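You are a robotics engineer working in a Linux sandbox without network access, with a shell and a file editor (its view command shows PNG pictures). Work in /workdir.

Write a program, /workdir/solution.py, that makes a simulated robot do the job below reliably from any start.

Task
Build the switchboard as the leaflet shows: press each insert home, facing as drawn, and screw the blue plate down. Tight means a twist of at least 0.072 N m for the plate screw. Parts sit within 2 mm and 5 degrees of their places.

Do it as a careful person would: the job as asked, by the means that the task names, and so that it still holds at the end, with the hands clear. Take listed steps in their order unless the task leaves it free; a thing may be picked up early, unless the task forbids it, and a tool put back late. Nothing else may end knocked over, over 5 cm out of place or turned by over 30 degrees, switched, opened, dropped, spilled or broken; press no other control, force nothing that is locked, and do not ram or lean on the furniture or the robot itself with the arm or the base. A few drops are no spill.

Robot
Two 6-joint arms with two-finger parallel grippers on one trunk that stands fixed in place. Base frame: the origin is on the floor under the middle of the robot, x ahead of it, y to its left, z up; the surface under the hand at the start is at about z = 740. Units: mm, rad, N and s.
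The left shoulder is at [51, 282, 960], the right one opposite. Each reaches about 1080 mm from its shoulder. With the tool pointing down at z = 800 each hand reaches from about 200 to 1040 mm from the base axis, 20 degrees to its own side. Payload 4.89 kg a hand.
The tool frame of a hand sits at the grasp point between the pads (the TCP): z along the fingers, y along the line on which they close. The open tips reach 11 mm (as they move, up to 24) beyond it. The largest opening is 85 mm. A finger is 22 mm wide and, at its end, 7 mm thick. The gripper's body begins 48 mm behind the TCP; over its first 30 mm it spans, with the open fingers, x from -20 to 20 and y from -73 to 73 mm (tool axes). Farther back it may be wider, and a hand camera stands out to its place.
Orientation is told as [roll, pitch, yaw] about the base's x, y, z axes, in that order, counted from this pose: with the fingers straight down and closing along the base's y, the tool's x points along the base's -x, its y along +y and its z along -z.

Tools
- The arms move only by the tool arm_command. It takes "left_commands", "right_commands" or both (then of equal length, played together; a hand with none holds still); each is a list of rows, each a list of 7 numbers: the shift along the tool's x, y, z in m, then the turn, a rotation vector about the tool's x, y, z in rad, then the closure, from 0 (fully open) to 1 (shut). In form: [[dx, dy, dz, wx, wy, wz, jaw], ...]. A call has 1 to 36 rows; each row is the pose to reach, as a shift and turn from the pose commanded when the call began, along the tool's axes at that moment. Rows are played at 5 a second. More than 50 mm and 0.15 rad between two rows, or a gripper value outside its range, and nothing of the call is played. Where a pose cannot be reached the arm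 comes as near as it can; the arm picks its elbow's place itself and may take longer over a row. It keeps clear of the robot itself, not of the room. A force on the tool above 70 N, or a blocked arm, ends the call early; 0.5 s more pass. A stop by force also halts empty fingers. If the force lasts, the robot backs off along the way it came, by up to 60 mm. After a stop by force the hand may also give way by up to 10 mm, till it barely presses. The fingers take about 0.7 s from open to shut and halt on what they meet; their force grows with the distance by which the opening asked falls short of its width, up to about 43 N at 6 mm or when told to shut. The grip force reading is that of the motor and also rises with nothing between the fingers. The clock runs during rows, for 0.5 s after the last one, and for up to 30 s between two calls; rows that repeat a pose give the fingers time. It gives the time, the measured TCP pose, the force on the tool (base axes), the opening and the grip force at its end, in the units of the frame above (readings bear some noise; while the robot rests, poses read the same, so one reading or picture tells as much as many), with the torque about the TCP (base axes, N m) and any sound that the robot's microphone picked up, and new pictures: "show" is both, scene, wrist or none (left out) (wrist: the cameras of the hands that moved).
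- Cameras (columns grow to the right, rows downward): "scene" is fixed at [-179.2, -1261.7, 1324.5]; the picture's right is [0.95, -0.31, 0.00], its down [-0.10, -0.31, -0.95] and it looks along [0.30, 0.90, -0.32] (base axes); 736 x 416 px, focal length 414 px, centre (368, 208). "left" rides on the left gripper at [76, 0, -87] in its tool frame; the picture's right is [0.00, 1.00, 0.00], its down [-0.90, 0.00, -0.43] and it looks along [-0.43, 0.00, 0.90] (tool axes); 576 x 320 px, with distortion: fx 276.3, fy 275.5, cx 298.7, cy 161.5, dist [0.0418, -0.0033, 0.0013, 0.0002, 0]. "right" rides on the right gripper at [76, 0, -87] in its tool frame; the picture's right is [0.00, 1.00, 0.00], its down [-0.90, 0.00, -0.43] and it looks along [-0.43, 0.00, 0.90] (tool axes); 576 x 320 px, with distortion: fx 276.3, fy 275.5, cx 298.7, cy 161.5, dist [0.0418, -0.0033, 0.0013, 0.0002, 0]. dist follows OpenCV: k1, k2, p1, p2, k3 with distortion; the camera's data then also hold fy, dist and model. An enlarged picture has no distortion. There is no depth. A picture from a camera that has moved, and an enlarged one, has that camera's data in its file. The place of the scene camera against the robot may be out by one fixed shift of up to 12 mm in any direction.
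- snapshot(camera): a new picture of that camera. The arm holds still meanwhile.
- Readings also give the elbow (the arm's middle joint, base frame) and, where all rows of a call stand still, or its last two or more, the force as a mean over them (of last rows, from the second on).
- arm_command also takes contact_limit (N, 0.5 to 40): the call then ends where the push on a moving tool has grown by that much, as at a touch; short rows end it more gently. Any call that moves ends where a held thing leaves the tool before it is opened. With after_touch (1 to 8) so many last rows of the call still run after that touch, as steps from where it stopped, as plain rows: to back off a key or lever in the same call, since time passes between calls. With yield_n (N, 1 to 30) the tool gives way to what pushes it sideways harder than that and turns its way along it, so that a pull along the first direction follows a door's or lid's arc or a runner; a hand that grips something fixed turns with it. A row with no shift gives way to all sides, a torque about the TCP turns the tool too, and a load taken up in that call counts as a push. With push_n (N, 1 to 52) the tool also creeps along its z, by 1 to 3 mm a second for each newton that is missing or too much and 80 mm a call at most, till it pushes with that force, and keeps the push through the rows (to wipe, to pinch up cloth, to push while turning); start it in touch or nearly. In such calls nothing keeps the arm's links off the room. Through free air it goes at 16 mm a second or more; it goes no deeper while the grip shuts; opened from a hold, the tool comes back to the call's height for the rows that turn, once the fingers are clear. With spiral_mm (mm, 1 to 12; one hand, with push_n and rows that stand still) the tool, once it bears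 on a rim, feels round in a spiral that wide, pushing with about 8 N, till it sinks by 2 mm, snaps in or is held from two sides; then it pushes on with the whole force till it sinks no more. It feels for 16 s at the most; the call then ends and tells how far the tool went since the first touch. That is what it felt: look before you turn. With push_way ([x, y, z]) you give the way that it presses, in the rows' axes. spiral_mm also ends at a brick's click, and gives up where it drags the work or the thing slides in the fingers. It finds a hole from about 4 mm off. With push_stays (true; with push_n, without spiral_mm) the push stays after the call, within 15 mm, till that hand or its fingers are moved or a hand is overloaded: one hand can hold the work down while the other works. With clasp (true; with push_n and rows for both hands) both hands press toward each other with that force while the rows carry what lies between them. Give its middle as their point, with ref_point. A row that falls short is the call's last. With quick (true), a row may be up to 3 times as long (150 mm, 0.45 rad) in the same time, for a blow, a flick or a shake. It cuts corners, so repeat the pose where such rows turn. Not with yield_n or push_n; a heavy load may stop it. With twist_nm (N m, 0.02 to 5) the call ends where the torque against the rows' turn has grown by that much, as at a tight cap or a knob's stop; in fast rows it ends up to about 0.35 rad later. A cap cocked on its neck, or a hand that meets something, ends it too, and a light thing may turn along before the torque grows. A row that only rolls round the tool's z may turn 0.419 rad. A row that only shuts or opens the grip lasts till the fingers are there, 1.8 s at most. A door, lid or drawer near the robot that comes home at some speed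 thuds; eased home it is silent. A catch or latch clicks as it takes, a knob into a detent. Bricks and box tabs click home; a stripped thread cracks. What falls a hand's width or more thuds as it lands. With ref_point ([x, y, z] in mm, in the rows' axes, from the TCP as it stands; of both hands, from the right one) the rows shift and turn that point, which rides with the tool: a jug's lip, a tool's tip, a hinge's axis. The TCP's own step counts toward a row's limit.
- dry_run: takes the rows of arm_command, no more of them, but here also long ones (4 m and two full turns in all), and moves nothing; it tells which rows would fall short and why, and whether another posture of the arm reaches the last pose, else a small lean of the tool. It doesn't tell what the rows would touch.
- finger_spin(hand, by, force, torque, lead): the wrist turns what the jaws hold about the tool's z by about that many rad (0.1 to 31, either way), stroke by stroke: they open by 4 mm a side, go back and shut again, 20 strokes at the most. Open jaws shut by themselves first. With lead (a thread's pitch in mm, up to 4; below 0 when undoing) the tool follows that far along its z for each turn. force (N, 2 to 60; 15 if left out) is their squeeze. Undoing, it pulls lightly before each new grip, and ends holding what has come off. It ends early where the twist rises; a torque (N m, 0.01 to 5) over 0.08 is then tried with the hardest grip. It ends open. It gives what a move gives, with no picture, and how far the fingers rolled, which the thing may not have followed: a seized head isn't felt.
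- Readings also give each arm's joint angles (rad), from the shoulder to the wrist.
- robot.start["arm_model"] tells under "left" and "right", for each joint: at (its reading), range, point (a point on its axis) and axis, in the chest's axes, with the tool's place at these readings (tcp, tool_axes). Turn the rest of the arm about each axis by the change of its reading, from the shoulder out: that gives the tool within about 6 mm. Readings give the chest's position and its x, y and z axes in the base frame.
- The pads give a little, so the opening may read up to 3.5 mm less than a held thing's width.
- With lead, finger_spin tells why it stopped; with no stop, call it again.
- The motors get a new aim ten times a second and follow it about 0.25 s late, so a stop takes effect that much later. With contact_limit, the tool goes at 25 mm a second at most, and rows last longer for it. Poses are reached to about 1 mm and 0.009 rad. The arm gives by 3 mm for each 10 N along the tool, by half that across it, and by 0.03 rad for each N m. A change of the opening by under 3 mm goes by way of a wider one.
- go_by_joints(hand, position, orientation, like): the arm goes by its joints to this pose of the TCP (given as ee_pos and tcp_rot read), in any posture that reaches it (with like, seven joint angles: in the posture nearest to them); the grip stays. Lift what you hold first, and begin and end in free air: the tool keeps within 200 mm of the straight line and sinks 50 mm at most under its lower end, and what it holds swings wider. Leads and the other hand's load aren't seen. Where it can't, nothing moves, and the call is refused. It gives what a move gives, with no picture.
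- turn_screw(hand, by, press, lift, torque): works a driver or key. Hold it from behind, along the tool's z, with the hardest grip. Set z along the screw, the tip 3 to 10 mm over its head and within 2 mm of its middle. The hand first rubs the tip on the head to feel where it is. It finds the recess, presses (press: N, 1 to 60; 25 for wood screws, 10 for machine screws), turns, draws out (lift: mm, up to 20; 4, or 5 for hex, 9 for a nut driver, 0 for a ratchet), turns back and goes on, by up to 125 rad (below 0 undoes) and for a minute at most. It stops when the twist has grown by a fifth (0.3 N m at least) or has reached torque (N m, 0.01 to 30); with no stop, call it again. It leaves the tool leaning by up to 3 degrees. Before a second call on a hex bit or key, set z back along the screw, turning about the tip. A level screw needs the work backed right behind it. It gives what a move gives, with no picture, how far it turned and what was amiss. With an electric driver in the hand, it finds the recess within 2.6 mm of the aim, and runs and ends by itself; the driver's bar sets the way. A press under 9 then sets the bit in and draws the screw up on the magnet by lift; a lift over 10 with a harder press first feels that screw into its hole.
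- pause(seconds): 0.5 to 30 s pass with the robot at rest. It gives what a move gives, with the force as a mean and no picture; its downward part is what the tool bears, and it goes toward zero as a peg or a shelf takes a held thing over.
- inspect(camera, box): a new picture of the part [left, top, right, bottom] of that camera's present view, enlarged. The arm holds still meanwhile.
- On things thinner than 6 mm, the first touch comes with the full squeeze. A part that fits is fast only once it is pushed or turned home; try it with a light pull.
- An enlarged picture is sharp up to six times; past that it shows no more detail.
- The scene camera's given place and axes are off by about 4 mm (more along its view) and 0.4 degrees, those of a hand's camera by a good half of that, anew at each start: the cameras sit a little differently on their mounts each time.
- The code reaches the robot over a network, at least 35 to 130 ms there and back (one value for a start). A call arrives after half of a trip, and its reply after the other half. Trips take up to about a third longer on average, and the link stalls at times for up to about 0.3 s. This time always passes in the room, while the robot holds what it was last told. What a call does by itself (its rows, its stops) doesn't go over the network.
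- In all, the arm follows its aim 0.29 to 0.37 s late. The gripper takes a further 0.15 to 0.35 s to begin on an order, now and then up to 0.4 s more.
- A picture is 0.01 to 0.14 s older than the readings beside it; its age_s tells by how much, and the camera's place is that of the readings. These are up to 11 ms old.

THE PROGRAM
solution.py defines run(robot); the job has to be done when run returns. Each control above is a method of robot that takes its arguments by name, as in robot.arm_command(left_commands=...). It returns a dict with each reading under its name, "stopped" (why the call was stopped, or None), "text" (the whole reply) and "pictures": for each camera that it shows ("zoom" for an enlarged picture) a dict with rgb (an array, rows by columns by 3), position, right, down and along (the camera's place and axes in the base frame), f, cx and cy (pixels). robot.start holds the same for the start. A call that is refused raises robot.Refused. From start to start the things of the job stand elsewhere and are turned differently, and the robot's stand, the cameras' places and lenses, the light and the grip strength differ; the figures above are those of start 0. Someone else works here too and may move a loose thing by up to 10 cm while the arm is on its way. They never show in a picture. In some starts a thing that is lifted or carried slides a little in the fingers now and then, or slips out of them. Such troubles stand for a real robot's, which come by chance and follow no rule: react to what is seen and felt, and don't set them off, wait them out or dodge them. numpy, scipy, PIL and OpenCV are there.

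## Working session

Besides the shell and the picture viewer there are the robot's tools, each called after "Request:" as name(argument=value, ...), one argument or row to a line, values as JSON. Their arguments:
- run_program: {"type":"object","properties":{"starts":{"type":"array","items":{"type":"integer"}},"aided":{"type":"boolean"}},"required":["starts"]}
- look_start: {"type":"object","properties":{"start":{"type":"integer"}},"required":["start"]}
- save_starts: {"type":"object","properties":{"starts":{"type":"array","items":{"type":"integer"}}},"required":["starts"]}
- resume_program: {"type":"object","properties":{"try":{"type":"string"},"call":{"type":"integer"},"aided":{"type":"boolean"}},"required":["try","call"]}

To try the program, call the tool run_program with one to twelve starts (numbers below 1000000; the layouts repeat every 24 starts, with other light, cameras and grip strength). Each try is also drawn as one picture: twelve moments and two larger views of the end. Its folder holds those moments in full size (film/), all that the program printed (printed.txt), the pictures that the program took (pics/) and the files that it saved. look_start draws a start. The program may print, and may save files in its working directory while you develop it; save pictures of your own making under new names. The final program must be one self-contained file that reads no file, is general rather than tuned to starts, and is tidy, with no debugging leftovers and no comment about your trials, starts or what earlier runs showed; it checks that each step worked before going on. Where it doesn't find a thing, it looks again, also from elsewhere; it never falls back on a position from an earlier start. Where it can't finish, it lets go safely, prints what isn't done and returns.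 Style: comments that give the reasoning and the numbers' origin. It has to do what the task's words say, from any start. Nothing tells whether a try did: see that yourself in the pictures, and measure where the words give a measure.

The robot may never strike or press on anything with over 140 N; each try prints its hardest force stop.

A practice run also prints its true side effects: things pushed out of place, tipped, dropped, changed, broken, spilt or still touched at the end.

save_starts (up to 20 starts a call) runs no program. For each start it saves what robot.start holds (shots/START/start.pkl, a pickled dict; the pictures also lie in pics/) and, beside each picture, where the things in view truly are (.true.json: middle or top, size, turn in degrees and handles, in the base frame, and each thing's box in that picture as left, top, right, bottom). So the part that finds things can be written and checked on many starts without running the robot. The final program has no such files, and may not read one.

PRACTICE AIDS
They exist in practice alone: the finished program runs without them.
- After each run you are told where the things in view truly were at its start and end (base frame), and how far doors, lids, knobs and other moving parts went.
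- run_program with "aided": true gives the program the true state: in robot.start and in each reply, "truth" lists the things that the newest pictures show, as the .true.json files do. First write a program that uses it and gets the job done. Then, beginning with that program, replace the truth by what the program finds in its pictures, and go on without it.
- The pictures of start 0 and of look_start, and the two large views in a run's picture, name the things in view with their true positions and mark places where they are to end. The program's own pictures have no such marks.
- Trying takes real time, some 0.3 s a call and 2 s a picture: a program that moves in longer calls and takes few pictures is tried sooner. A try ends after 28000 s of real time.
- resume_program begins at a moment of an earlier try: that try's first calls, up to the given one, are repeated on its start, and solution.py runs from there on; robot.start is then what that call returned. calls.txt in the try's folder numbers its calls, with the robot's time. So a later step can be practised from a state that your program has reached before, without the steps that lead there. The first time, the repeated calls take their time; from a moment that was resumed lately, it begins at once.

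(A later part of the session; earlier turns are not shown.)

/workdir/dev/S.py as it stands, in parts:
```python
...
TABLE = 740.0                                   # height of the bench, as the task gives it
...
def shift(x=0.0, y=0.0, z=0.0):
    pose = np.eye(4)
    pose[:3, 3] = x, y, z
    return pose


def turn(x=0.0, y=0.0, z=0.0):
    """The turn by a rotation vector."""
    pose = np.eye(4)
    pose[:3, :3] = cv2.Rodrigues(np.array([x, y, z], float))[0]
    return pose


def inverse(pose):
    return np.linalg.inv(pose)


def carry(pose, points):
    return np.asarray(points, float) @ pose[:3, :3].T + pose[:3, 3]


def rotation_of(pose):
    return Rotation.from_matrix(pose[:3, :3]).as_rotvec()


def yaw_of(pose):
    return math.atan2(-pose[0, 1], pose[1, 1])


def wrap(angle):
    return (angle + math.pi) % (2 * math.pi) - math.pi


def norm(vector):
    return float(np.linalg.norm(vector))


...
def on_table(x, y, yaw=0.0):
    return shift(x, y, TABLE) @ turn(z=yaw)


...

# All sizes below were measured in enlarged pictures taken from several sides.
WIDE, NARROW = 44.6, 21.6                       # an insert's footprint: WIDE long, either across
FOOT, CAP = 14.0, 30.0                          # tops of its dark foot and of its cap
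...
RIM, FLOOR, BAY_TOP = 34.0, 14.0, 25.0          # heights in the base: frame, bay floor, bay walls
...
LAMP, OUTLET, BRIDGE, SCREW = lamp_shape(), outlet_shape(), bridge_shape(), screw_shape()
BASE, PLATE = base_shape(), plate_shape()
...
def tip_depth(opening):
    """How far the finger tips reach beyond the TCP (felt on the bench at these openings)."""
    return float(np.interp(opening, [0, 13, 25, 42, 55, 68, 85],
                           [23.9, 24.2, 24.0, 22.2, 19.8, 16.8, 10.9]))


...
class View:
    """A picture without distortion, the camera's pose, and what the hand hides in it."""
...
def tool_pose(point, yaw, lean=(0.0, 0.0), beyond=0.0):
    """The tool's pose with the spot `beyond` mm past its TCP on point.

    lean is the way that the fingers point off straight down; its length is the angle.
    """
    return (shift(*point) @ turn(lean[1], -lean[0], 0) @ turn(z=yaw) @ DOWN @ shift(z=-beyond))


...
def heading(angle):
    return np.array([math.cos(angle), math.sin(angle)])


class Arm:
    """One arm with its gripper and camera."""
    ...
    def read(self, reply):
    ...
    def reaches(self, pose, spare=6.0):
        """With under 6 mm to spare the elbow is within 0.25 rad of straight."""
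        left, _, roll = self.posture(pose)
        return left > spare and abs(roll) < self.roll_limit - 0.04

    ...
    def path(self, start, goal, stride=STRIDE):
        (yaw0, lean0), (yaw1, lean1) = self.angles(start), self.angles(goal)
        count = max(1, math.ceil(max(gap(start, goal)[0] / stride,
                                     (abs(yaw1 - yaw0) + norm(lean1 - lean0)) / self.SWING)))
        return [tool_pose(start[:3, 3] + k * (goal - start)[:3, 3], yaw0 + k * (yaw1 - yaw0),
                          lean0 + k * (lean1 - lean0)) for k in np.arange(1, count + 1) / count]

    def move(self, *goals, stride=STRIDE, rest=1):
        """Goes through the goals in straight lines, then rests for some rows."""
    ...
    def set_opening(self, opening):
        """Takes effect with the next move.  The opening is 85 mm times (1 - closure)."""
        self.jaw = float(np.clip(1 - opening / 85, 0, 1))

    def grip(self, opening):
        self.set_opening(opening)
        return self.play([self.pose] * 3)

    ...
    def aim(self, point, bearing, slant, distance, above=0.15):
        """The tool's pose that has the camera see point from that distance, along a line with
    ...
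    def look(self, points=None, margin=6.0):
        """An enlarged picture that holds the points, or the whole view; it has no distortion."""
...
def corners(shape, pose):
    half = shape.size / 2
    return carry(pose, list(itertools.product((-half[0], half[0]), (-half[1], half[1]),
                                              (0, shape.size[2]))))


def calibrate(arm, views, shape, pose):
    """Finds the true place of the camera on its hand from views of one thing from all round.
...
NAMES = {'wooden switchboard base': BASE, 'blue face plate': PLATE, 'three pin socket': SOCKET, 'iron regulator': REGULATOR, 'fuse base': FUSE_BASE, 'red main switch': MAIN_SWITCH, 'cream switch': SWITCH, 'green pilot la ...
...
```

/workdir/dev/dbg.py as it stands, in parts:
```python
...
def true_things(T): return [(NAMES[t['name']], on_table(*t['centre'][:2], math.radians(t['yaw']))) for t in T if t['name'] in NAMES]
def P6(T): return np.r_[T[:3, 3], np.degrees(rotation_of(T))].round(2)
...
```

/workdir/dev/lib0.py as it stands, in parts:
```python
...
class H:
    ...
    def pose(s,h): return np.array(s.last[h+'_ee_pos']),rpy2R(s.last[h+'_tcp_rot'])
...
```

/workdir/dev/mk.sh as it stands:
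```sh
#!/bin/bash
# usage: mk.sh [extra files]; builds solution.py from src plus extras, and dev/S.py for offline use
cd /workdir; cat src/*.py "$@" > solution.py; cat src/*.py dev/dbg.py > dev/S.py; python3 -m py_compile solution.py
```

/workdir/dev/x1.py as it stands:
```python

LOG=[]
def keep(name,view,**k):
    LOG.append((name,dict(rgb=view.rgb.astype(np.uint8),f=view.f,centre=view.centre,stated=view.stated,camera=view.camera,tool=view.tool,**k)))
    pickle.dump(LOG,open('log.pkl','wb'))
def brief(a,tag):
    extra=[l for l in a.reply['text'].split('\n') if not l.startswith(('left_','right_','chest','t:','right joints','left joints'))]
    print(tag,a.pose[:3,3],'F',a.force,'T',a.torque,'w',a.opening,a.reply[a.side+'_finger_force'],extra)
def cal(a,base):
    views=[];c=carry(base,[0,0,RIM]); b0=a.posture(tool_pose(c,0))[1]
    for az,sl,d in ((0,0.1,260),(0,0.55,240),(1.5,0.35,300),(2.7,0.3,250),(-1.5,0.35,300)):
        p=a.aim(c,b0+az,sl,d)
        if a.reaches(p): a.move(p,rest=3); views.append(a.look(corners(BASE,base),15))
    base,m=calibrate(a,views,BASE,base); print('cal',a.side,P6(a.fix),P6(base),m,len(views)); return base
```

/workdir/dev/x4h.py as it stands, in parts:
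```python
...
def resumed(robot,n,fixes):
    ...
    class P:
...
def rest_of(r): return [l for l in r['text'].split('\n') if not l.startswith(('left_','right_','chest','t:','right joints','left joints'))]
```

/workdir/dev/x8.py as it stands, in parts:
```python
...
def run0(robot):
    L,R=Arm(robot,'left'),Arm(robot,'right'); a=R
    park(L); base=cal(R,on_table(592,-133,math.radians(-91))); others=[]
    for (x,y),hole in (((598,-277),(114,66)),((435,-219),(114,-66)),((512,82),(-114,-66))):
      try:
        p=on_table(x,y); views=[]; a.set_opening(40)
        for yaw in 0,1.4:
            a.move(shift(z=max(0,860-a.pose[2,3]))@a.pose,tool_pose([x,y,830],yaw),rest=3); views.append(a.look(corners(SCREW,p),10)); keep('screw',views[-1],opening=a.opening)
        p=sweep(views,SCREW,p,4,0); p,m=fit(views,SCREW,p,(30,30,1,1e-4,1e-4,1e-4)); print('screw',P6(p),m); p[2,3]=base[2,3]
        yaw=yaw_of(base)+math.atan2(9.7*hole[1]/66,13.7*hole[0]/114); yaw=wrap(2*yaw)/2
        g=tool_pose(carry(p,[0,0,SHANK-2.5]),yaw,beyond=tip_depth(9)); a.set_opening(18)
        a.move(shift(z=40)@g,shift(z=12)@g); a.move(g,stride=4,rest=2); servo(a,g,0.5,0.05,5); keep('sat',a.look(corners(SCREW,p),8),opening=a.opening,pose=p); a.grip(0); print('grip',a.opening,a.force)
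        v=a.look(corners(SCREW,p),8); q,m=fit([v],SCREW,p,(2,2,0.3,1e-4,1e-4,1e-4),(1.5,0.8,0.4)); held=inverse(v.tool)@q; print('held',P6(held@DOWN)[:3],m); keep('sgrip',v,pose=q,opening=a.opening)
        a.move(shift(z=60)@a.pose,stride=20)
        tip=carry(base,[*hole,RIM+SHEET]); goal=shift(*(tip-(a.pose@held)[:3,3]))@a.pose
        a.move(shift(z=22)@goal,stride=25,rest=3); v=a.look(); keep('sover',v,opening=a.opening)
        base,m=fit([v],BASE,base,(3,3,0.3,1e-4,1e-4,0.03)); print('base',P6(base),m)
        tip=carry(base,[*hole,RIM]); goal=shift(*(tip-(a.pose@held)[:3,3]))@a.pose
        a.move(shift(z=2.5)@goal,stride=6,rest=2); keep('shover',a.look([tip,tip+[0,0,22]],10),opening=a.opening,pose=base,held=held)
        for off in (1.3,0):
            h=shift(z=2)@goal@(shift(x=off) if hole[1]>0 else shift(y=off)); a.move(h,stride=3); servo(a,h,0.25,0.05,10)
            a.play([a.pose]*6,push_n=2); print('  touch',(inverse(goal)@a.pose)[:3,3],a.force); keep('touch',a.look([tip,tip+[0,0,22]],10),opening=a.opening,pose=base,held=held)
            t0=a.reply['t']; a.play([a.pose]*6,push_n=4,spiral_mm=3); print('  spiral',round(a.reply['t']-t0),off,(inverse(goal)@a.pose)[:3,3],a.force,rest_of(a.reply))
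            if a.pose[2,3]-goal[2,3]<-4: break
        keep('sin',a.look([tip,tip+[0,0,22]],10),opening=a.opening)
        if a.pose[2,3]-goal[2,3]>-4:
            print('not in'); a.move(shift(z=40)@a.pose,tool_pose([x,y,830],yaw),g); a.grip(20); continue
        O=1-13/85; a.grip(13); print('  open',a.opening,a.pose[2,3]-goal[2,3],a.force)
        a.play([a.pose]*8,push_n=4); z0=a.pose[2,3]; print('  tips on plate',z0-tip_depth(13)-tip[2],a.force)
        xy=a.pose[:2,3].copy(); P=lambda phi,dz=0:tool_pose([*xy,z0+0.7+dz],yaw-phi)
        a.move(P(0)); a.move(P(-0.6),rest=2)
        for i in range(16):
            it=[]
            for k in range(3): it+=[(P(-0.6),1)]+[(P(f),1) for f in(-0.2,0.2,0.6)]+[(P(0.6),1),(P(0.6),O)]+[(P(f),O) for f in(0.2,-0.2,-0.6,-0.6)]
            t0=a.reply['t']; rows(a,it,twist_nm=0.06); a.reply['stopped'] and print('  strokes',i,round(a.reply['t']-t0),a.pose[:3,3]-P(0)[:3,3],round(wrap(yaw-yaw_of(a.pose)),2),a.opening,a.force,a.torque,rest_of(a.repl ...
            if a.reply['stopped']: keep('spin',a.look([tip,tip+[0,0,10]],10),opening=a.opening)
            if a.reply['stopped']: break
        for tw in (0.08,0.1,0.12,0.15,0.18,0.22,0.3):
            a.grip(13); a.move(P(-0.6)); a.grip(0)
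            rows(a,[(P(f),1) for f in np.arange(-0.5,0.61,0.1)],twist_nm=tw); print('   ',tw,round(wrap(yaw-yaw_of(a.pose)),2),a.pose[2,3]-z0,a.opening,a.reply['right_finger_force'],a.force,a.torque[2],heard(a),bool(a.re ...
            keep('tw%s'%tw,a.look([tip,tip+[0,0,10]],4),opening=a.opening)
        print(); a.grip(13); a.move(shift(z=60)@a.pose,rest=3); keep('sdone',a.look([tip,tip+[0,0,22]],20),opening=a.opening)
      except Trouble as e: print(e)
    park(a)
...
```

View /workdir/v/a.png

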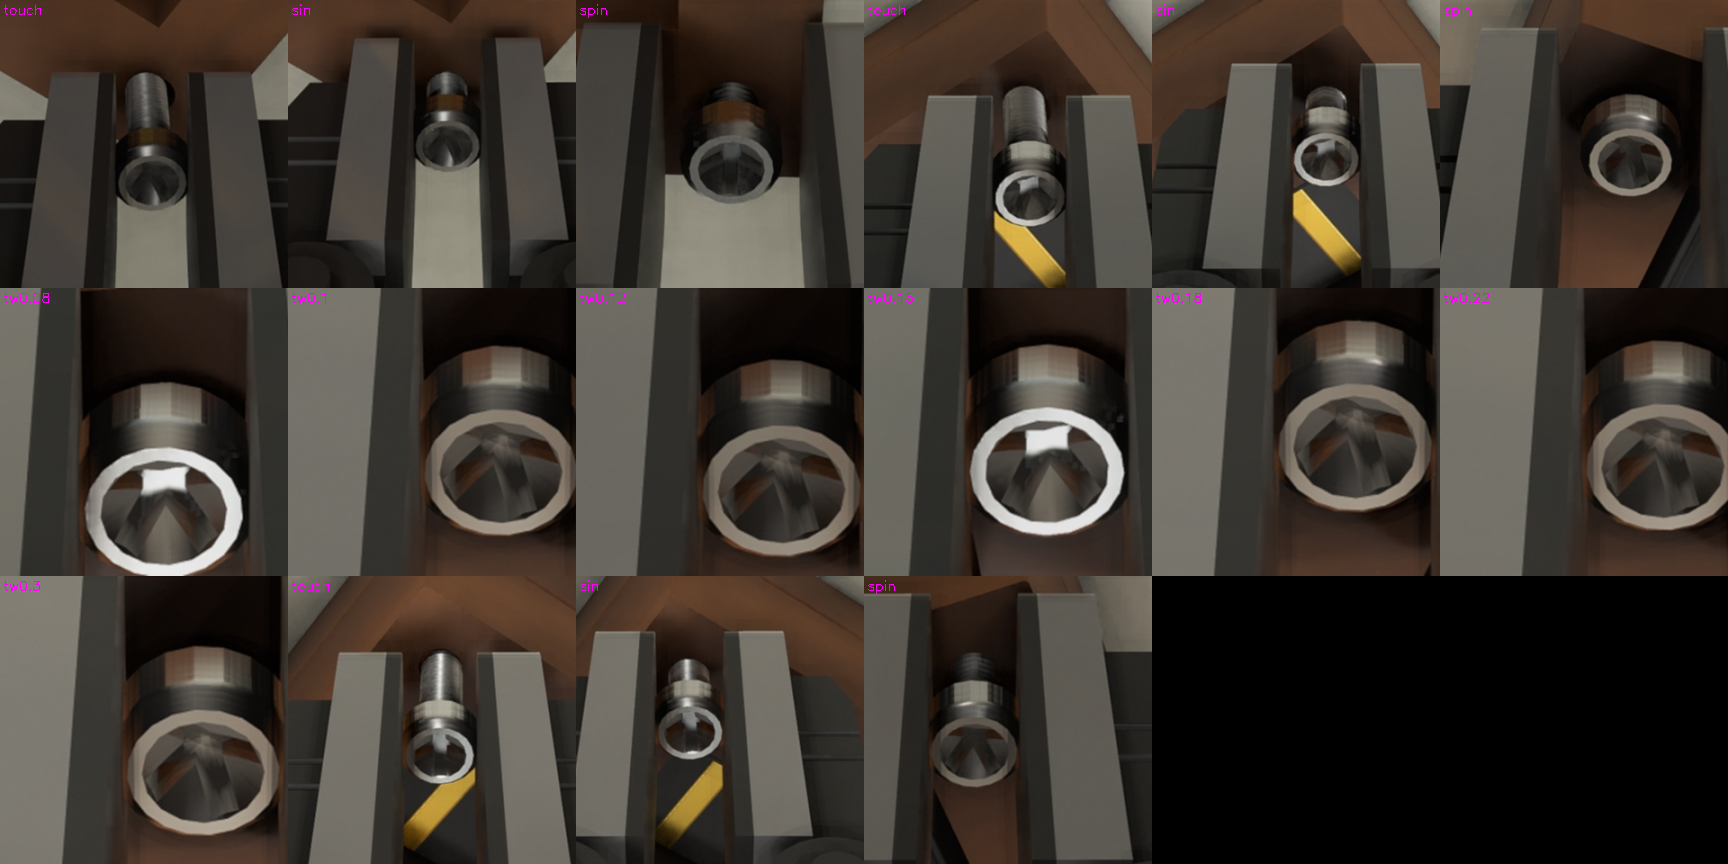

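```bash
cd /workdir && grep -n inspect runs/016_start49/calls.txt | awk '{print $1}' | cut -d: -f2 | tr '\n' ' '; cat > dev/x9.py <<'EOF'
def rows(a,items,**o):
    back=inverse(a.pose)
    R=[[*map(float,(back@p)[:3,3]/1000),*map(float,rotation_of(back@p)),float(j)] for p,j in items]
    a.jaw=items[-1][1]
    return a.read(a.robot.arm_command(**{a.side+'_commands':R},**o))
def run(robot):
    L,a=resumed(robot,1,([0]*6,[-0.19,-0.19,-4.28,-0.32,0.27,-0.16]))
    c=a.pose[:3,3].copy(); yaw=yaw_of(a.pose)+0.6; P=lambda phi:tool_pose(c,yaw-phi); print(c,a.opening)
    tip=c-[0,0,25]
    for step,n in (0.02,3),(0.1,3),(0.03,2):
        a.grip(13); a.move(P(-0.5)); a.grip(0); out=[a.torque[2]]
        for k in range(10):
            rows(a,[(a.pose@turn(z=step*(j+1)),1) for j in range(n)] if k<3 or step<0.1 else [(a.pose,1)]); out.append(a.torque[2])
        print(step,np.array(out),round(a.pose[2,3]-c[2],1))
    for tw in 0.07,0.08,0.09,0.1,0.12,0.14:
        out=[]
        for k in range(3):
            a.grip(13); a.move(P(-0.5))
            rows(a,[(a.pose,1)]*2+[(a.pose@turn(z=0.05*(j+1)),1) for j in range(16)],twist_nm=tw); out.append((round(wrap(yaw-yaw_of(a.pose))+0.5,2),a.torque[2]))
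        print(tw,np.array(out).ravel())
    for tq in 0.08,0.1,0.12,0.2:
        a.grip(13); a.move(P(-0.3)); t0=a.reply['t']
        a.read(robot.finger_spin(hand='right',by=0.6,lead=0.8,torque=tq,force=40)); print(tq,round(a.reply['t']-t0),round(wrap(yaw-yaw_of(a.pose)),2),a.pose[:3,3]-c,a.opening,rest_of(a.reply))
    a.move(shift(z=60)@a.pose); a.move(a.aim(tip,math.radians(40),0.9,130),rest=3); keep('side',a.look([tip,tip+[0,0,10]],15)); print([t for t in robot.snapshot(camera='right')['truth'] if 'screw' in t['name']])
EOF
dev/mk.sh dev/dbg.py dev/x1.py dev/x4h.py dev/x9.py
```

```text
3 5 7 9 12 14 16 21 23 26 28 33 35 45 50 55 60 65 70 75 80 83 85 87 92 94 97 99 112 114 134 139 144 149 154 159 164 169 172 174 176 179 181 184 186 199 201 208 213 218 223 228 233 238 243 246 
```

Request:
resume_program(
  try="016_start49",
  call=168,
  aided=true,
)

```text
start 49: the program ran to its end; ended at 713 s after 109 calls; force stops 0; side effects: none; picture: runs/017_start49/film.png
truly, at the start (base frame, mm): wooden switchboard base middle [592.0, -133.0, 757.0], turned -91.0 degrees; blue face plate middle [543.0, -389.0, 746.0], turned 1.0 degrees; three pin socket middle [682.0, 158.0, 755.0], turned -177.0 degrees; three pin socket middle [609.0, 305.0, 755.0], turned -45.0 degrees; three pin socket middle [722.0, -217.0, 755.0], turned 103.0 degrees; iron regulator middle [799.0, 10.0, 759.0], turned -22.0 degrees; fuse base middle [664.0, 26.0, 755.0], turned -78.0 degrees; red main switch middle [550.0, 158.0, 757.0], turned 6.0 degrees; cream switch middle [909.0, 206.0, 757.0], turned -12.0 degrees; cream switch middle [841.0, 208.0, 757.0], turned 100.0 degrees; cream switch middle [575.0, 221.0, 757.0], turned -94.0 degrees; green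 pilot lamp middle [695.0, 230.0, 756.0], turned 152.0 degrees; black charging outlet middle [605.0, 93.0, 755.0], turned -114.0 degrees; white fuse bridge middle [855.0, 160.0, 752.0], turned 150.0 degrees; plate screw middle [598.0, -277.0, 750.0], turned -112.0 degrees; plate screw middle [512.0, 82.0, 750.0], turned -143.0 degrees
truly, at the end (base frame, mm): wooden switchboard base middle [591.0, -129.0, 757.0], turned -91.0 degrees; blue face plate middle [551.0, -392.0, 746.0], turned 2.0 degrees; three pin socket middle [682.0, 158.0, 755.0], turned -177.0 degrees; three pin socket middle [609.0, 305.0, 755.0], turned -45.0 degrees; three pin socket middle [722.0, -217.0, 755.0], turned 103.0 degrees; iron regulator middle [799.0, 10.0, 759.0], turned -22.0 degrees; fuse base middle [664.0, 26.0, 755.0], turned -78.0 degrees; red main switch middle [550.0, 158.0, 757.0], turned 6.0 degrees; cream switch middle [909.0, 206.0, 757.0], turned -12.0 degrees; cream switch middle [841.0, 208.0, 757.0], turned 100.0 degrees; cream switch middle [575.0, 221.0, 757.0], turned -94.0 degrees; green pilot lamp middle [695.0, 230.0, 756.0], turned 152.0 degrees; black charging outlet middle [605.0, 93.0, 755.0], turned -114.0 degrees; white fuse bridge middle [855.0, 160.0, 752.0], turned 150.0 degrees; plate screw middle [655.0, -244.0, 772.0], turned -161.0 degrees; plate screw middle [512.0, 82.0, 750.0], turned -143.0 degrees
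[ 608.3 -365.4  767.5] 0.0
0.02 [ 0.02  0.    0.03  0.01  0.02  0.01  0.03  0.04 -0.01  0.04  0.01] 0.2
0.1 [ 0.04 -0.02  0.01  0.   -0.02  0.    0.01  0.04 -0.03 -0.04 -0.02] 0.3
0.03 [ 0.   -0.02 -0.01 -0.02 -0.01  0.05  0.    0.    0.03  0.   -0.02] -0.5
0.07 [ 0.8   0.    0.8   0.01  0.8  -0.01]
0.08 [ 0.8   0.    0.8  -0.01  0.8   0.01]
0.09 [ 0.8  -0.01  0.8   0.    0.8   0.02]
0.1 [ 0.8   0.01  0.8   0.01  0.8  -0.01]
0.12 [0.8  0.01 0.8  0.   0.8  0.  ]
0.14 [ 0.8  -0.04  0.8  -0.01  0.8   0.  ]
0.08 2 -0.3 [-0.4  0.5  0.1] 0.0 ['fingers rolled: 0.0', 'strokes: 0', 'stopped: the jaws are shut, and hold nothing']
0.1 3 -0.3 [-0.3  0.5  0.7] 0.1 ['fingers rolled: 0.0', 'strokes: 0', 'stopped: the jaws are shut, and hold nothing']
0.12 3 -0.3 [ 0.2  0.4 -0.2] 0.0 ['fingers rolled: 0.0', 'strokes: 0', 'stopped: the jaws are shut, and hold nothing']
0.2 3 -0.31 [ 0.2 -0.3 -0.1] 0.0 ['fingers rolled: 0.0', 'strokes: 0', 'stopped: the jaws are shut, and hold nothing']
[{'name': 'plate screw', 'centre': [655.0, -244.0, 772.0], 'size': [9.0, 9.0, 20.0], 'yaw': -161.0, 'tilt': 0, 'foot_top_z': [762.0, 782.0]}, {'name': 'plate screw', 'centre': [512.0, 82.0, 750.0], 'size': [9.0, 9.0, 20.0], 'yaw': -143.0, 'tilt': 0, 'foot_top_z': [740.0, 760.0]}]
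```

```bash
cd /workdir && python3 - <<'EOF'
s=open('dev/x8.py').read(); s9=open('dev/x9.py').read()
s=s.replace(",((512,82),(-114,-66))","").replace("for off in (1.3,0)","for off in (0,0)")
a=s.index("            t0=a.reply['t']; rows(a,it"); b=s.index("      except Trouble")
body=s9[s9.index("    for step,n"):].replace("c[2]","z0").replace("-c,","-P(0)[:3,3],")
s=s[:a]+"""            rows(a,it[:-5] if i%2 else it); 
            if i%2: print(i,a.torque[2],end='; '); rows(a,it[-5:])
        print()
"""+''.join('    '+l+'\n' for l in body.split('\n') if l)+s[b:]
open('dev/x10.py','w').write(s)
EOF
dev/mk.sh dev/dbg.py dev/x1.py dev/x4h.py dev/x10.py
```

```text
(no output)
```

Request:
run_program(
  starts=[25],
  aided=true,
)

```text
start 25: the program ran to its end; ended at 904 s after 351 calls; force stops 0; side effects: none; picture: runs/018_start25/film.png
truly, at the start (base frame, mm): wooden switchboard base middle [592.0, -133.0, 757.0], turned -91.0 degrees; blue face plate middle [543.0, -389.0, 746.0], turned 1.0 degrees; three pin socket middle [682.0, 158.0, 755.0], turned -177.0 degrees; three pin socket middle [609.0, 305.0, 755.0], turned -45.0 degrees; three pin socket middle [722.0, -217.0, 755.0], turned 103.0 degrees; iron regulator middle [799.0, 10.0, 759.0], turned -22.0 degrees; fuse base middle [664.0, 26.0, 755.0], turned -78.0 degrees; red main switch middle [550.0, 158.0, 757.0], turned 6.0 degrees; cream switch middle [909.0, 206.0, 757.0], turned -12.0 degrees; cream switch middle [841.0, 208.0, 757.0], turned 100.0 degrees; cream switch middle [575.0, 221.0, 757.0], turned -94.0 degrees; green pilot lamp middle [695.0, 230.0, 756.0], turned 152.0 degrees; black charging outlet middle [605.0, 93.0, 755.0], turned -114.0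 degrees; white fuse bridge middle [855.0, 160.0, 752.0], turned 150.0 degrees; plate screw middle [598.0, -277.0, 750.0], turned -112.0 degrees; plate screw middle [512.0, 82.0, 750.0], turned -143.0 degrees
truly, at the end (base frame, mm): wooden switchboard base middle [633.0, -117.0, 757.0], turned -109.0 degrees; blue face plate middle [543.0, -389.0, 746.0], turned 1.0 degrees; three pin socket middle [682.0, 158.0, 755.0], turned -177.0 degrees; three pin socket middle [609.0, 305.0, 755.0], turned -45.0 degrees; three pin socket middle [722.0, -217.0, 755.0], turned 103.0 degrees; iron regulator middle [799.0, 10.0, 759.0], turned -22.0 degrees; fuse base middle [664.0, 27.0, 755.0], turned -79.0 degrees; red main switch middle [550.0, 158.0, 757.0], turned 6.0 degrees; cream switch middle [909.0, 206.0, 757.0], turned -12.0 degrees; cream switch middle [841.0, 208.0, 757.0], turned 100.0 degrees; cream switch middle [575.0, 221.0, 757.0], turned -94.0 degrees; green pilot lamp middle [695.0, 230.0, 756.0], turned 152.0 degrees; black charging outlet middle [605.0, 93.0, 755.0], turned -114.0 degrees; white fuse bridge middle [855.0, 160.0, 752.0], turned 150.0 degrees; plate screw middle [659.0, -246.0, 771.0], turned -116.0 degrees; plate screw middle [512.0, 82.0, 750.0], turned -143.0 degrees
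```

```bash
cd /workdir && cat $(ls -d runs/*/ | tail -1)out.txt | cut -c1-400
```

```text
cal right [-0.7   0.29  0.13  0.23  0.26 -0.08] [ 592.65 -132.62  740.56    0.      0.01  -90.3 ] 0.9713201180936314 5
screw [ 598.65 -276.83  739.07    0.     -0.     -0.  ] 0.7966101694915254
  servo (0.42, -2) grip 9.3 [ 0.2 -0.5  0.5]
held [ 0.26 -0.64 37.95] 0.6065573770491803
base [ 591.79 -133.25  740.45    0.      0.01  -90.27] 0.9875776397515528
  servo (0.47, 0)   touch [-0.3  -0.16  2.28] [ 0.4 -0.3 -0.2]
  spiral 5 0 [-0.63  0.82  8.39] [-0.8 -3.2  1.4] ['the right tool went since the first touch: [1.0, 0.2, -0.1]', 'stopped in row 6 (right hand): it sank and bears again, or is held from two sides; the commanded pose is now the measured one']
  open 12.8 -8.384016556080496 [-0.6 -0.2  0.6]
  tips on plate -0.7301282671622857 [-0.4 -0.2  5.1]
1 0.01; 3 0.03; 5 0.01; 7 0.04; 9 -0.02; 11 0.05; 13 0.09; 15 0.16; 
0.02 [ 0.02  0.09  0.11  0.05  0.15 -0.1   0.   -0.07  0.09  0.07  0.07] 1.1
0.1 [ 0.    0.15 -0.03  0.05  0.02 -0.06  0.01 -0.11 -0.11 -0.01  0.02] 0.7
0.03 [-0.06 -0.03  0.04  0.06 -0.08  0.06  0.08  0.01  0.1   0.    0.08] 0.6
0.07 [ 0.01 -0.08 -0.    0.13  0.02 -0.05]
0.08 [ 0.01 -0.13  0.   -0.04  0.02 -0.1 ]
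0.09 [ 0.02 -0.13  0.02 -0.14 -0.   -0.1 ]
0.1 [ 0.01 -0.15  0.03 -0.03  0.02 -0.02]
0.12 [ 0.3  -0.01  0.31 -0.01  0.31  0.05]
0.14 [ 0.79  0.07  0.33 -0.09  0.06 -0.1 ]
0.08 13 -0.12 [ 0.9 -0.2 -0.5] 14.4 ['fingers rolled: 0.14', 'strokes: 2', 'stopped: the twist at the wrist rose to the torque asked for']
0.1 12 -0.22 [ 0.   0.2 -0.5] 14.6 ['fingers rolled: 0.017', 'strokes: 2', 'stopped: the twist at the wrist rose to the torque asked for']
0.12 14 0.37 [-0.1 -0.2  0. ] 14.4 ['fingers rolled: 0.593', 'strokes: 2']
0.2 14 0.27 [ 0.5 -0.6  1.9] 14.2 ['fingers rolled: 0.593', 'strokes: 2']
[{'name': 'plate screw', 'centre': [659.0, -246.0, 771.0], 'size': [9.0, 9.0, 20.0], 'yaw': -116.0, 'tilt': 0, 'foot_top_z': [761.0, 781.0]}, {'name': 'plate screw', 'centre': [512.0, 82.0, 750.0], 'size': [9.0, 9.0, 20.0], 'yaw': -143.0, 'tilt': 0, 'foot_top_z': [740.0, 760.0]}]
screw [ 435.12 -218.71  739.98   -0.     -0.     -0.  ] 0.9416666666666667
  servo (0.52, 1) grip 8.5 [ 0.2  0.  -0.6]
held [ 0.43 -0.25 38.69] 0.6545454545454545
base [ 590.95 -133.83  740.44    0.      0.01  -90.05] 0.16666666666666666
  servo (0.23, 0)   touch [-0.51 -1.12  2.32] [ 0.3  0.1 -0.5]
  spiral 22 0 [-2.4   1.08 34.42] [-0.3  0.3  3.6] ['the right tool went since the first touch: [-0.2, 2.8, 0.0]']
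  open 13.7 -34.31593689356066 [ 0.1 -0.9  0.2]
  tips on plate -30.32391527299592 [ 0.4  0.4 -0.8]
1 -0.01; 3 -0.01; 5 -0.01; 7 -0.01; 9 0.01; 11 -0.03; 13 -0.01; 15 -0.01; 
0.02 [-0.01  0.02  0.02  0.03  0.02  0.02  0.   -0.01 -0.03  0.01 -0.01] 1.5
0.1 [-0.01 -0.01 -0.01 -0.03  0.02 -0.04  0.01 -0.03  0.01 -0.03  0.  ] 0.2
0.03 [-0.01 -0.01  0.01  0.06  0.02 -0.01  0.01 -0.03  0.01 -0.02 -0.01] 1.2
0.07 [ 0.8   0.02  0.8  -0.02  0.8   0.01]
0.08 [ 0.8   0.    0.8  -0.03  0.79  0.  ]
0.09 [ 0.79  0.01  0.8  -0.01  0.8  -0.02]
0.1 [ 0.8  -0.05  0.8   0.    0.8  -0.04]
0.12 [ 0.8   0.04  0.8   0.01  0.8  -0.03]
0.14 [ 0.8   0.01  0.8  -0.02  0.8   0.03]
0.08 2 -0.3 [0.5 0.3 0.3] 0.0 ['fingers rolled: 0.0', 'strokes: 0', 'stopped: the jaws are shut, and hold nothing']
0.1 2 -0.3 [ 0.3 -0.5 -0.5] 0.2 ['fingers rolled: 0.0', 'strokes: 0', 'stopped: the jaws are shut, and hold nothing']
0.12 2 -0.31 [ 0.6  0.4 -0.8] 0.1 ['fingers rolled: 0.0', 'strokes: 0', 'stopped: the jaws are shut, and hold nothing']
0.2 2 -0.3 [-0.2  0.3  0.8] 0.2 ['fingers rolled: 0.0', 'strokes: 0', 'stopped: the jaws are shut, and hold nothing']
[{'name': 'plate screw', 'centre': [659.0, -246.0, 771.0], 'size': [9.0, 9.0, 20.0], 'yaw': -116.0, 'tilt': 0, 'foot_top_z': [761.0, 781.0]}, {'name': 'plate screw', 'centre': [512.0, 82.0, 750.0], 'size': [9.0, 9.0, 20.0], 'yaw': -143.0, 'tilt': 0, 'foot_top_z': [740.0, 760.0]}]
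```

```bash
cd /workdir && cat > dev/t3.py <<'EOF'
import sys; sys.path.insert(0,'dev')
from S import *
import json,glob,collections
names=collections.Counter()
for n in range(24):
    T={}
    for f in glob.glob(f'shots/{n}/pics/*.true.json'):
        for t in json.load(open(f))['things']: T[(t['name'],tuple(t['centre']))]=t
    T=list(T.values()); b=[t for t in T if 'base' in t['name'] and 'wood' in t['name']][0]; bx,by=b['centre'][:2]
    P=np.array([t['centre'][:2] for t in T if t['name'] in NAMES and NAMES[t['name']] not in (BASE,PLATE)])
    o=[(t['name'][:9],int(t['centre'][0]-bx),int(t['centre'][1]-by),int(t['centre'][2]),[int(s) for s in t['size']],int(t['yaw']),t['tilt']) for t in T if t['name'] not in NAMES and ('leaf' in t['name'] or n==1)]
    for t in T: names[t['name']]+=1
    S=[(NAMES[t['name']],on_table(*t['centre'][:2],math.radians(t['yaw']))) for t in T if t['name'] in NAMES]
    def outl(s,p):
        h=s.size/2; u=np.linspace(-1,1,40)
        return carry(p,np.c_[np.r_[u*h[0],u*h[0],0*u-h[0],0*u+h[0]],np.r_[0*u-h[1],0*u+h[1],u*h[1],u*h[1]],np.zeros(160)])[:,:2]
    O=[outl(*s) for s in S]
    g=sorted((np.linalg.norm(O[i][:,None]-O[j],axis=2).min().round(),S[i][0].name[:5],S[j][0].name[:5]) for i in range(len(S)) for j in range(i))
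    print(n,int(bx),int(by),int(b['yaw']),len(P),(P.min(0)-[bx,by]).astype(int),(P.max(0)-[bx,by]).astype(int),o,[(int(a),b,c) for a,b,c in g[:2]])
print(names)
EOF
python3 dev/t3.py
```

```text
0 752 -128 -86 14 [-190 -184] [180 400] [] [(18, 'cream', 'cream'), (20, 'fuse ', 'base')]
1 592 -133 -91 14 [ -80 -144] [317 438] [] [(16, 'screw', 'base'), (22, 'fuse ', 'cream')]
2 789 -3 88 14 [-145  -93] [289 388] [] [(18, 'main ', 'socke'), (24, 'charg', 'pilot')]
3 842 -77 -92 14 [-170 -143] [141 449] [] [(18, 'charg', 'plate'), (18, 'cream', 'base')]
4 582 -95 -93 11 [-192 -159] [198 420] [] [(18, 'plate', 'base'), (20, 'cream', 'socke')]
5 805 -52 -98 14 [-155    7] [173 486] [] [(15, 'fuse ', 'main '), (17, 'cream', 'fuse ')]
6 784 -143 -97 14 [-216  -22] [272 436] [] [(17, 'screw', 'socke'), (23, 'charg', 'pilot')]
7 820 -154 88 14 [-192  -74] [146 449] [] [(22, 'screw', 'base'), (26, 'plate', 'base')]
8 685 -190 -91 14 [-192  -82] [244 481] [] [(23, 'cream', 'regul'), (26, 'screw', 'base')]
9 758 -5 -100 14 [-186 -116] [317 420] [] [(31, 'screw', 'base'), (31, 'screw', 'charg')]
10 727 -125 -97 14 [-162  -62] [175 406] [] [(24, 'regul', 'socke'), (28, 'charg', 'cream')]
11 822 -34 -92 14 [-164 -100] [149 465] [] [(16, 'plate', 'base'), (19, 'screw', 'base')]
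12 798 -90 -87 14 [-127  -74] [253 487] [] [(22, 'cream', 'socke'), (27, 'charg', 'cream')]
13 713 -236 -92 14 [-159  -60] [273 453] [] [(23, 'fuse ', 'socke'), (25, 'screw', 'base')]
14 874 -199 -60 14 [-244 -103] [116 482] [] [(21, 'pilot', 'regul'), (27, 'fuse ', 'main ')]
15 743 -17 -89 14 [-223 -159] [140 369] [] [(25, 'screw', 'plate'), (27, 'regul', 'socke')]
16 829 -56 -97 14 [-204 -122] [162 435] [] [(20, 'plate', 'base'), (22, 'screw', 'base')]
17 807 -100 -85 14 [-185  -75] [209 434] [] [(30, 'regul', 'socke'), (31, 'fuse ', 'socke')]
18 795 -76 -88 14 [-174  -82] [267 456] [] [(24, 'screw', 'regul'), (34, 'cream', 'cream')]
19 570 30 -98 14 [-176 -271] [296 358] [] [(24, 'cream', 'socke'), (26, 'pilot', 'socke')]
20 905 -203 -162 14 [-179  153] [150 475] [] [(21, 'pilot', 'fuse '), (25, 'socke', 'socke')]
21 708 -53 -88 14 [-113 -118] [341 491] [] [(21, 'cream', 'base'), (28, 'cream', 'base')]
22 840 -107 -85 14 [-231  -74] [177 388] [] [(21, 'cream', 'base'), (21, 'main ', 'socke')]
23 761 -198 -97 14 [-187 -114] [175 490] [] [(27, 'fuse ', 'charg'), (29, 'pilot', 'cream')]
Counter({'three pin socket': 71, 'cream switch': 71, 'plate screw': 48, 'wooden switchboard base': 24, 'blue face plate': 24, 'iron regulator': 24, 'fuse base': 24, 'green pilot lamp': 24, 'black charging outlet': 24, 'white fuse bridge': 24, 'red main switch': 23, 'cross screwdriver': 1, 'yellow phone': 1, 'headset': 1})
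```

```bash
cd /workdir && cat > dev/x11.py <<'EOF'
def viewpoint(a,point,yaw,slant,distance):
    for extra in np.arange(0,1.0,0.08):
        out=heading(math.atan2(*(point-a.foot)[1::-1]))
        pose=shift(*point)@turn(extra*out[1],-extra*out[0],0)@shift(*-point)@a.aim(point,yaw,slant,distance,0.1)
        if a.reaches(pose,10): return pose
park=lambda a:(a.set_opening(85),a.move(shift(z=max(0,950-a.pose[2,3]))@a.pose,tool_pose([400,700*a.sign,1080],0.6*a.sign)))
def truth(robot,a): return robot.snapshot(camera=a.side)['truth']
def run0(robot):
    L,R=Arm(robot,'left'),Arm(robot,'right'); T=robot.start['truth']
    base=[p for s,p in true_things(T) if s is BASE][0]; c=carry(base,[0,0,RIM])
    for a in L,R: keep('first',a.look(),side=a.side)
    park(L); tr={}
    for a in R,L:
        views=[]; b0=math.atan2(*(c-a.foot)[1::-1])
        for az,sl,d in ((0,0.1,240),(0,0.55,200),(1.5,0.3,270),(2.6,0.15,230),(-1.5,0.3,270)):
            p=viewpoint(a,c,b0+az,sl,d)
            if p is not None: a.move(p,rest=3); views.append(a.look(corners(BASE,base),15)); keep('cal',views[-1],side=a.side)
        b,m=calibrate(a,views,BASE,base); print('cal',a.side,P6(a.fix),P6(b),m,len(views))
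        for dx,dy in ((-110,-20),(170,-20),(170,-270),(-110,-270)) if a is R else ((-110,230),(170,230),(170,480),(-110,480)):
            pt=np.array([c[0]+dx,c[1]+dy,TABLE]); p=viewpoint(a,pt,0,0.2,400)
            if p is None: print('no view',dx,dy); continue
            a.move(p,rest=3)
            for x in 0,288:
                for y in 0,160:
                    pic=robot.inspect(camera=a.side,box=[x,y,x+288,y+160]); v=View(pic['pictures']['zoom'],a.pose); v.camera=v.stated@a.fix
                    LOG.append(('survey',dict(rgb=v.rgb.astype(np.uint8),f=v.f,centre=v.centre,stated=v.stated,camera=v.camera,tool=v.tool,truth=pic['truth'])))
                    for t in pic['truth']: tr[t['name'],tuple(t['centre'])]=t
            keep('whole',a.look(),side=a.side)
        if a is R: park(a)
    T=[t for t in true_things(tr.values()) if t[0] not in(BASE,PLATE) and L.reaches(tool_pose(t[1][:3,3]+[0,0,100],0),25)]
    rng=np.random.default_rng(int(c[0])); rng.shuffle(T); a=L; seen=set(); n=0
    for sh,p in T:
        if sh in seen or n>=5: continue
        seen.add(sh); n+=1
        try:
            H=sh.size[2] if sh in(BRIDGE,SCREW) else CAP; yaw=wrap(2*yaw_of(p))/2
            for az in 0.9,-0.9:
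                a.move(shift(z=max(0,870-a.pose[2,3]))@a.pose,viewpoint(a,carry(p,[0,0,15]),az,0.35,190),rest=3); keep('close',a.look(corners(sh,p),25),shape=sh.name,pose=p,opening=a.opening)
            g=tool_pose(carry(p,[0,0,H-7]),yaw,beyond=tip_depth(sh.size[1])); a.set_opening(sh.size[1]+9)
            a.move(shift(z=60)@g); a.move(g,stride=10,rest=2); a.grip(0); a.move(shift(z=75)@g)
            q=a.pose[:3,3].copy(); lean=rng.uniform(0.3,0.6)*heading(rng.uniform(-1.5,1.5))
            if n%2==0: q[:2]=carry(base,[rng.uniform(-100,0)*np.sign(base[0,1]),rng.uniform(-60,60),0])[:2]; lean*=0.1
            a.move(tool_pose(q,yaw,lean),stride=25); a.grip(85); a.move(shift(z=80)@a.pose,rest=3)
            for az in 0,1.5,-1.5:
                a.move(viewpoint(a,np.array([*q[:2],755]),az,0.4,250),rest=3); v=a.look(); keep('drop',v,shape=sh.name,hint=q,truth=truth(robot,a) if az==0 else None)
        except Exception as e: print(sh.name,repr(e))
def run(robot):
    import io,contextlib,traceback
    with open('out.txt','w') as f, contextlib.redirect_stdout(f):
        try: run0(robot)
        except Exception: traceback.print_exc(file=f)
EOF
dev/mk.sh dev/dbg.py dev/x1.py dev/x11.py
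```

```text
(no output)
```

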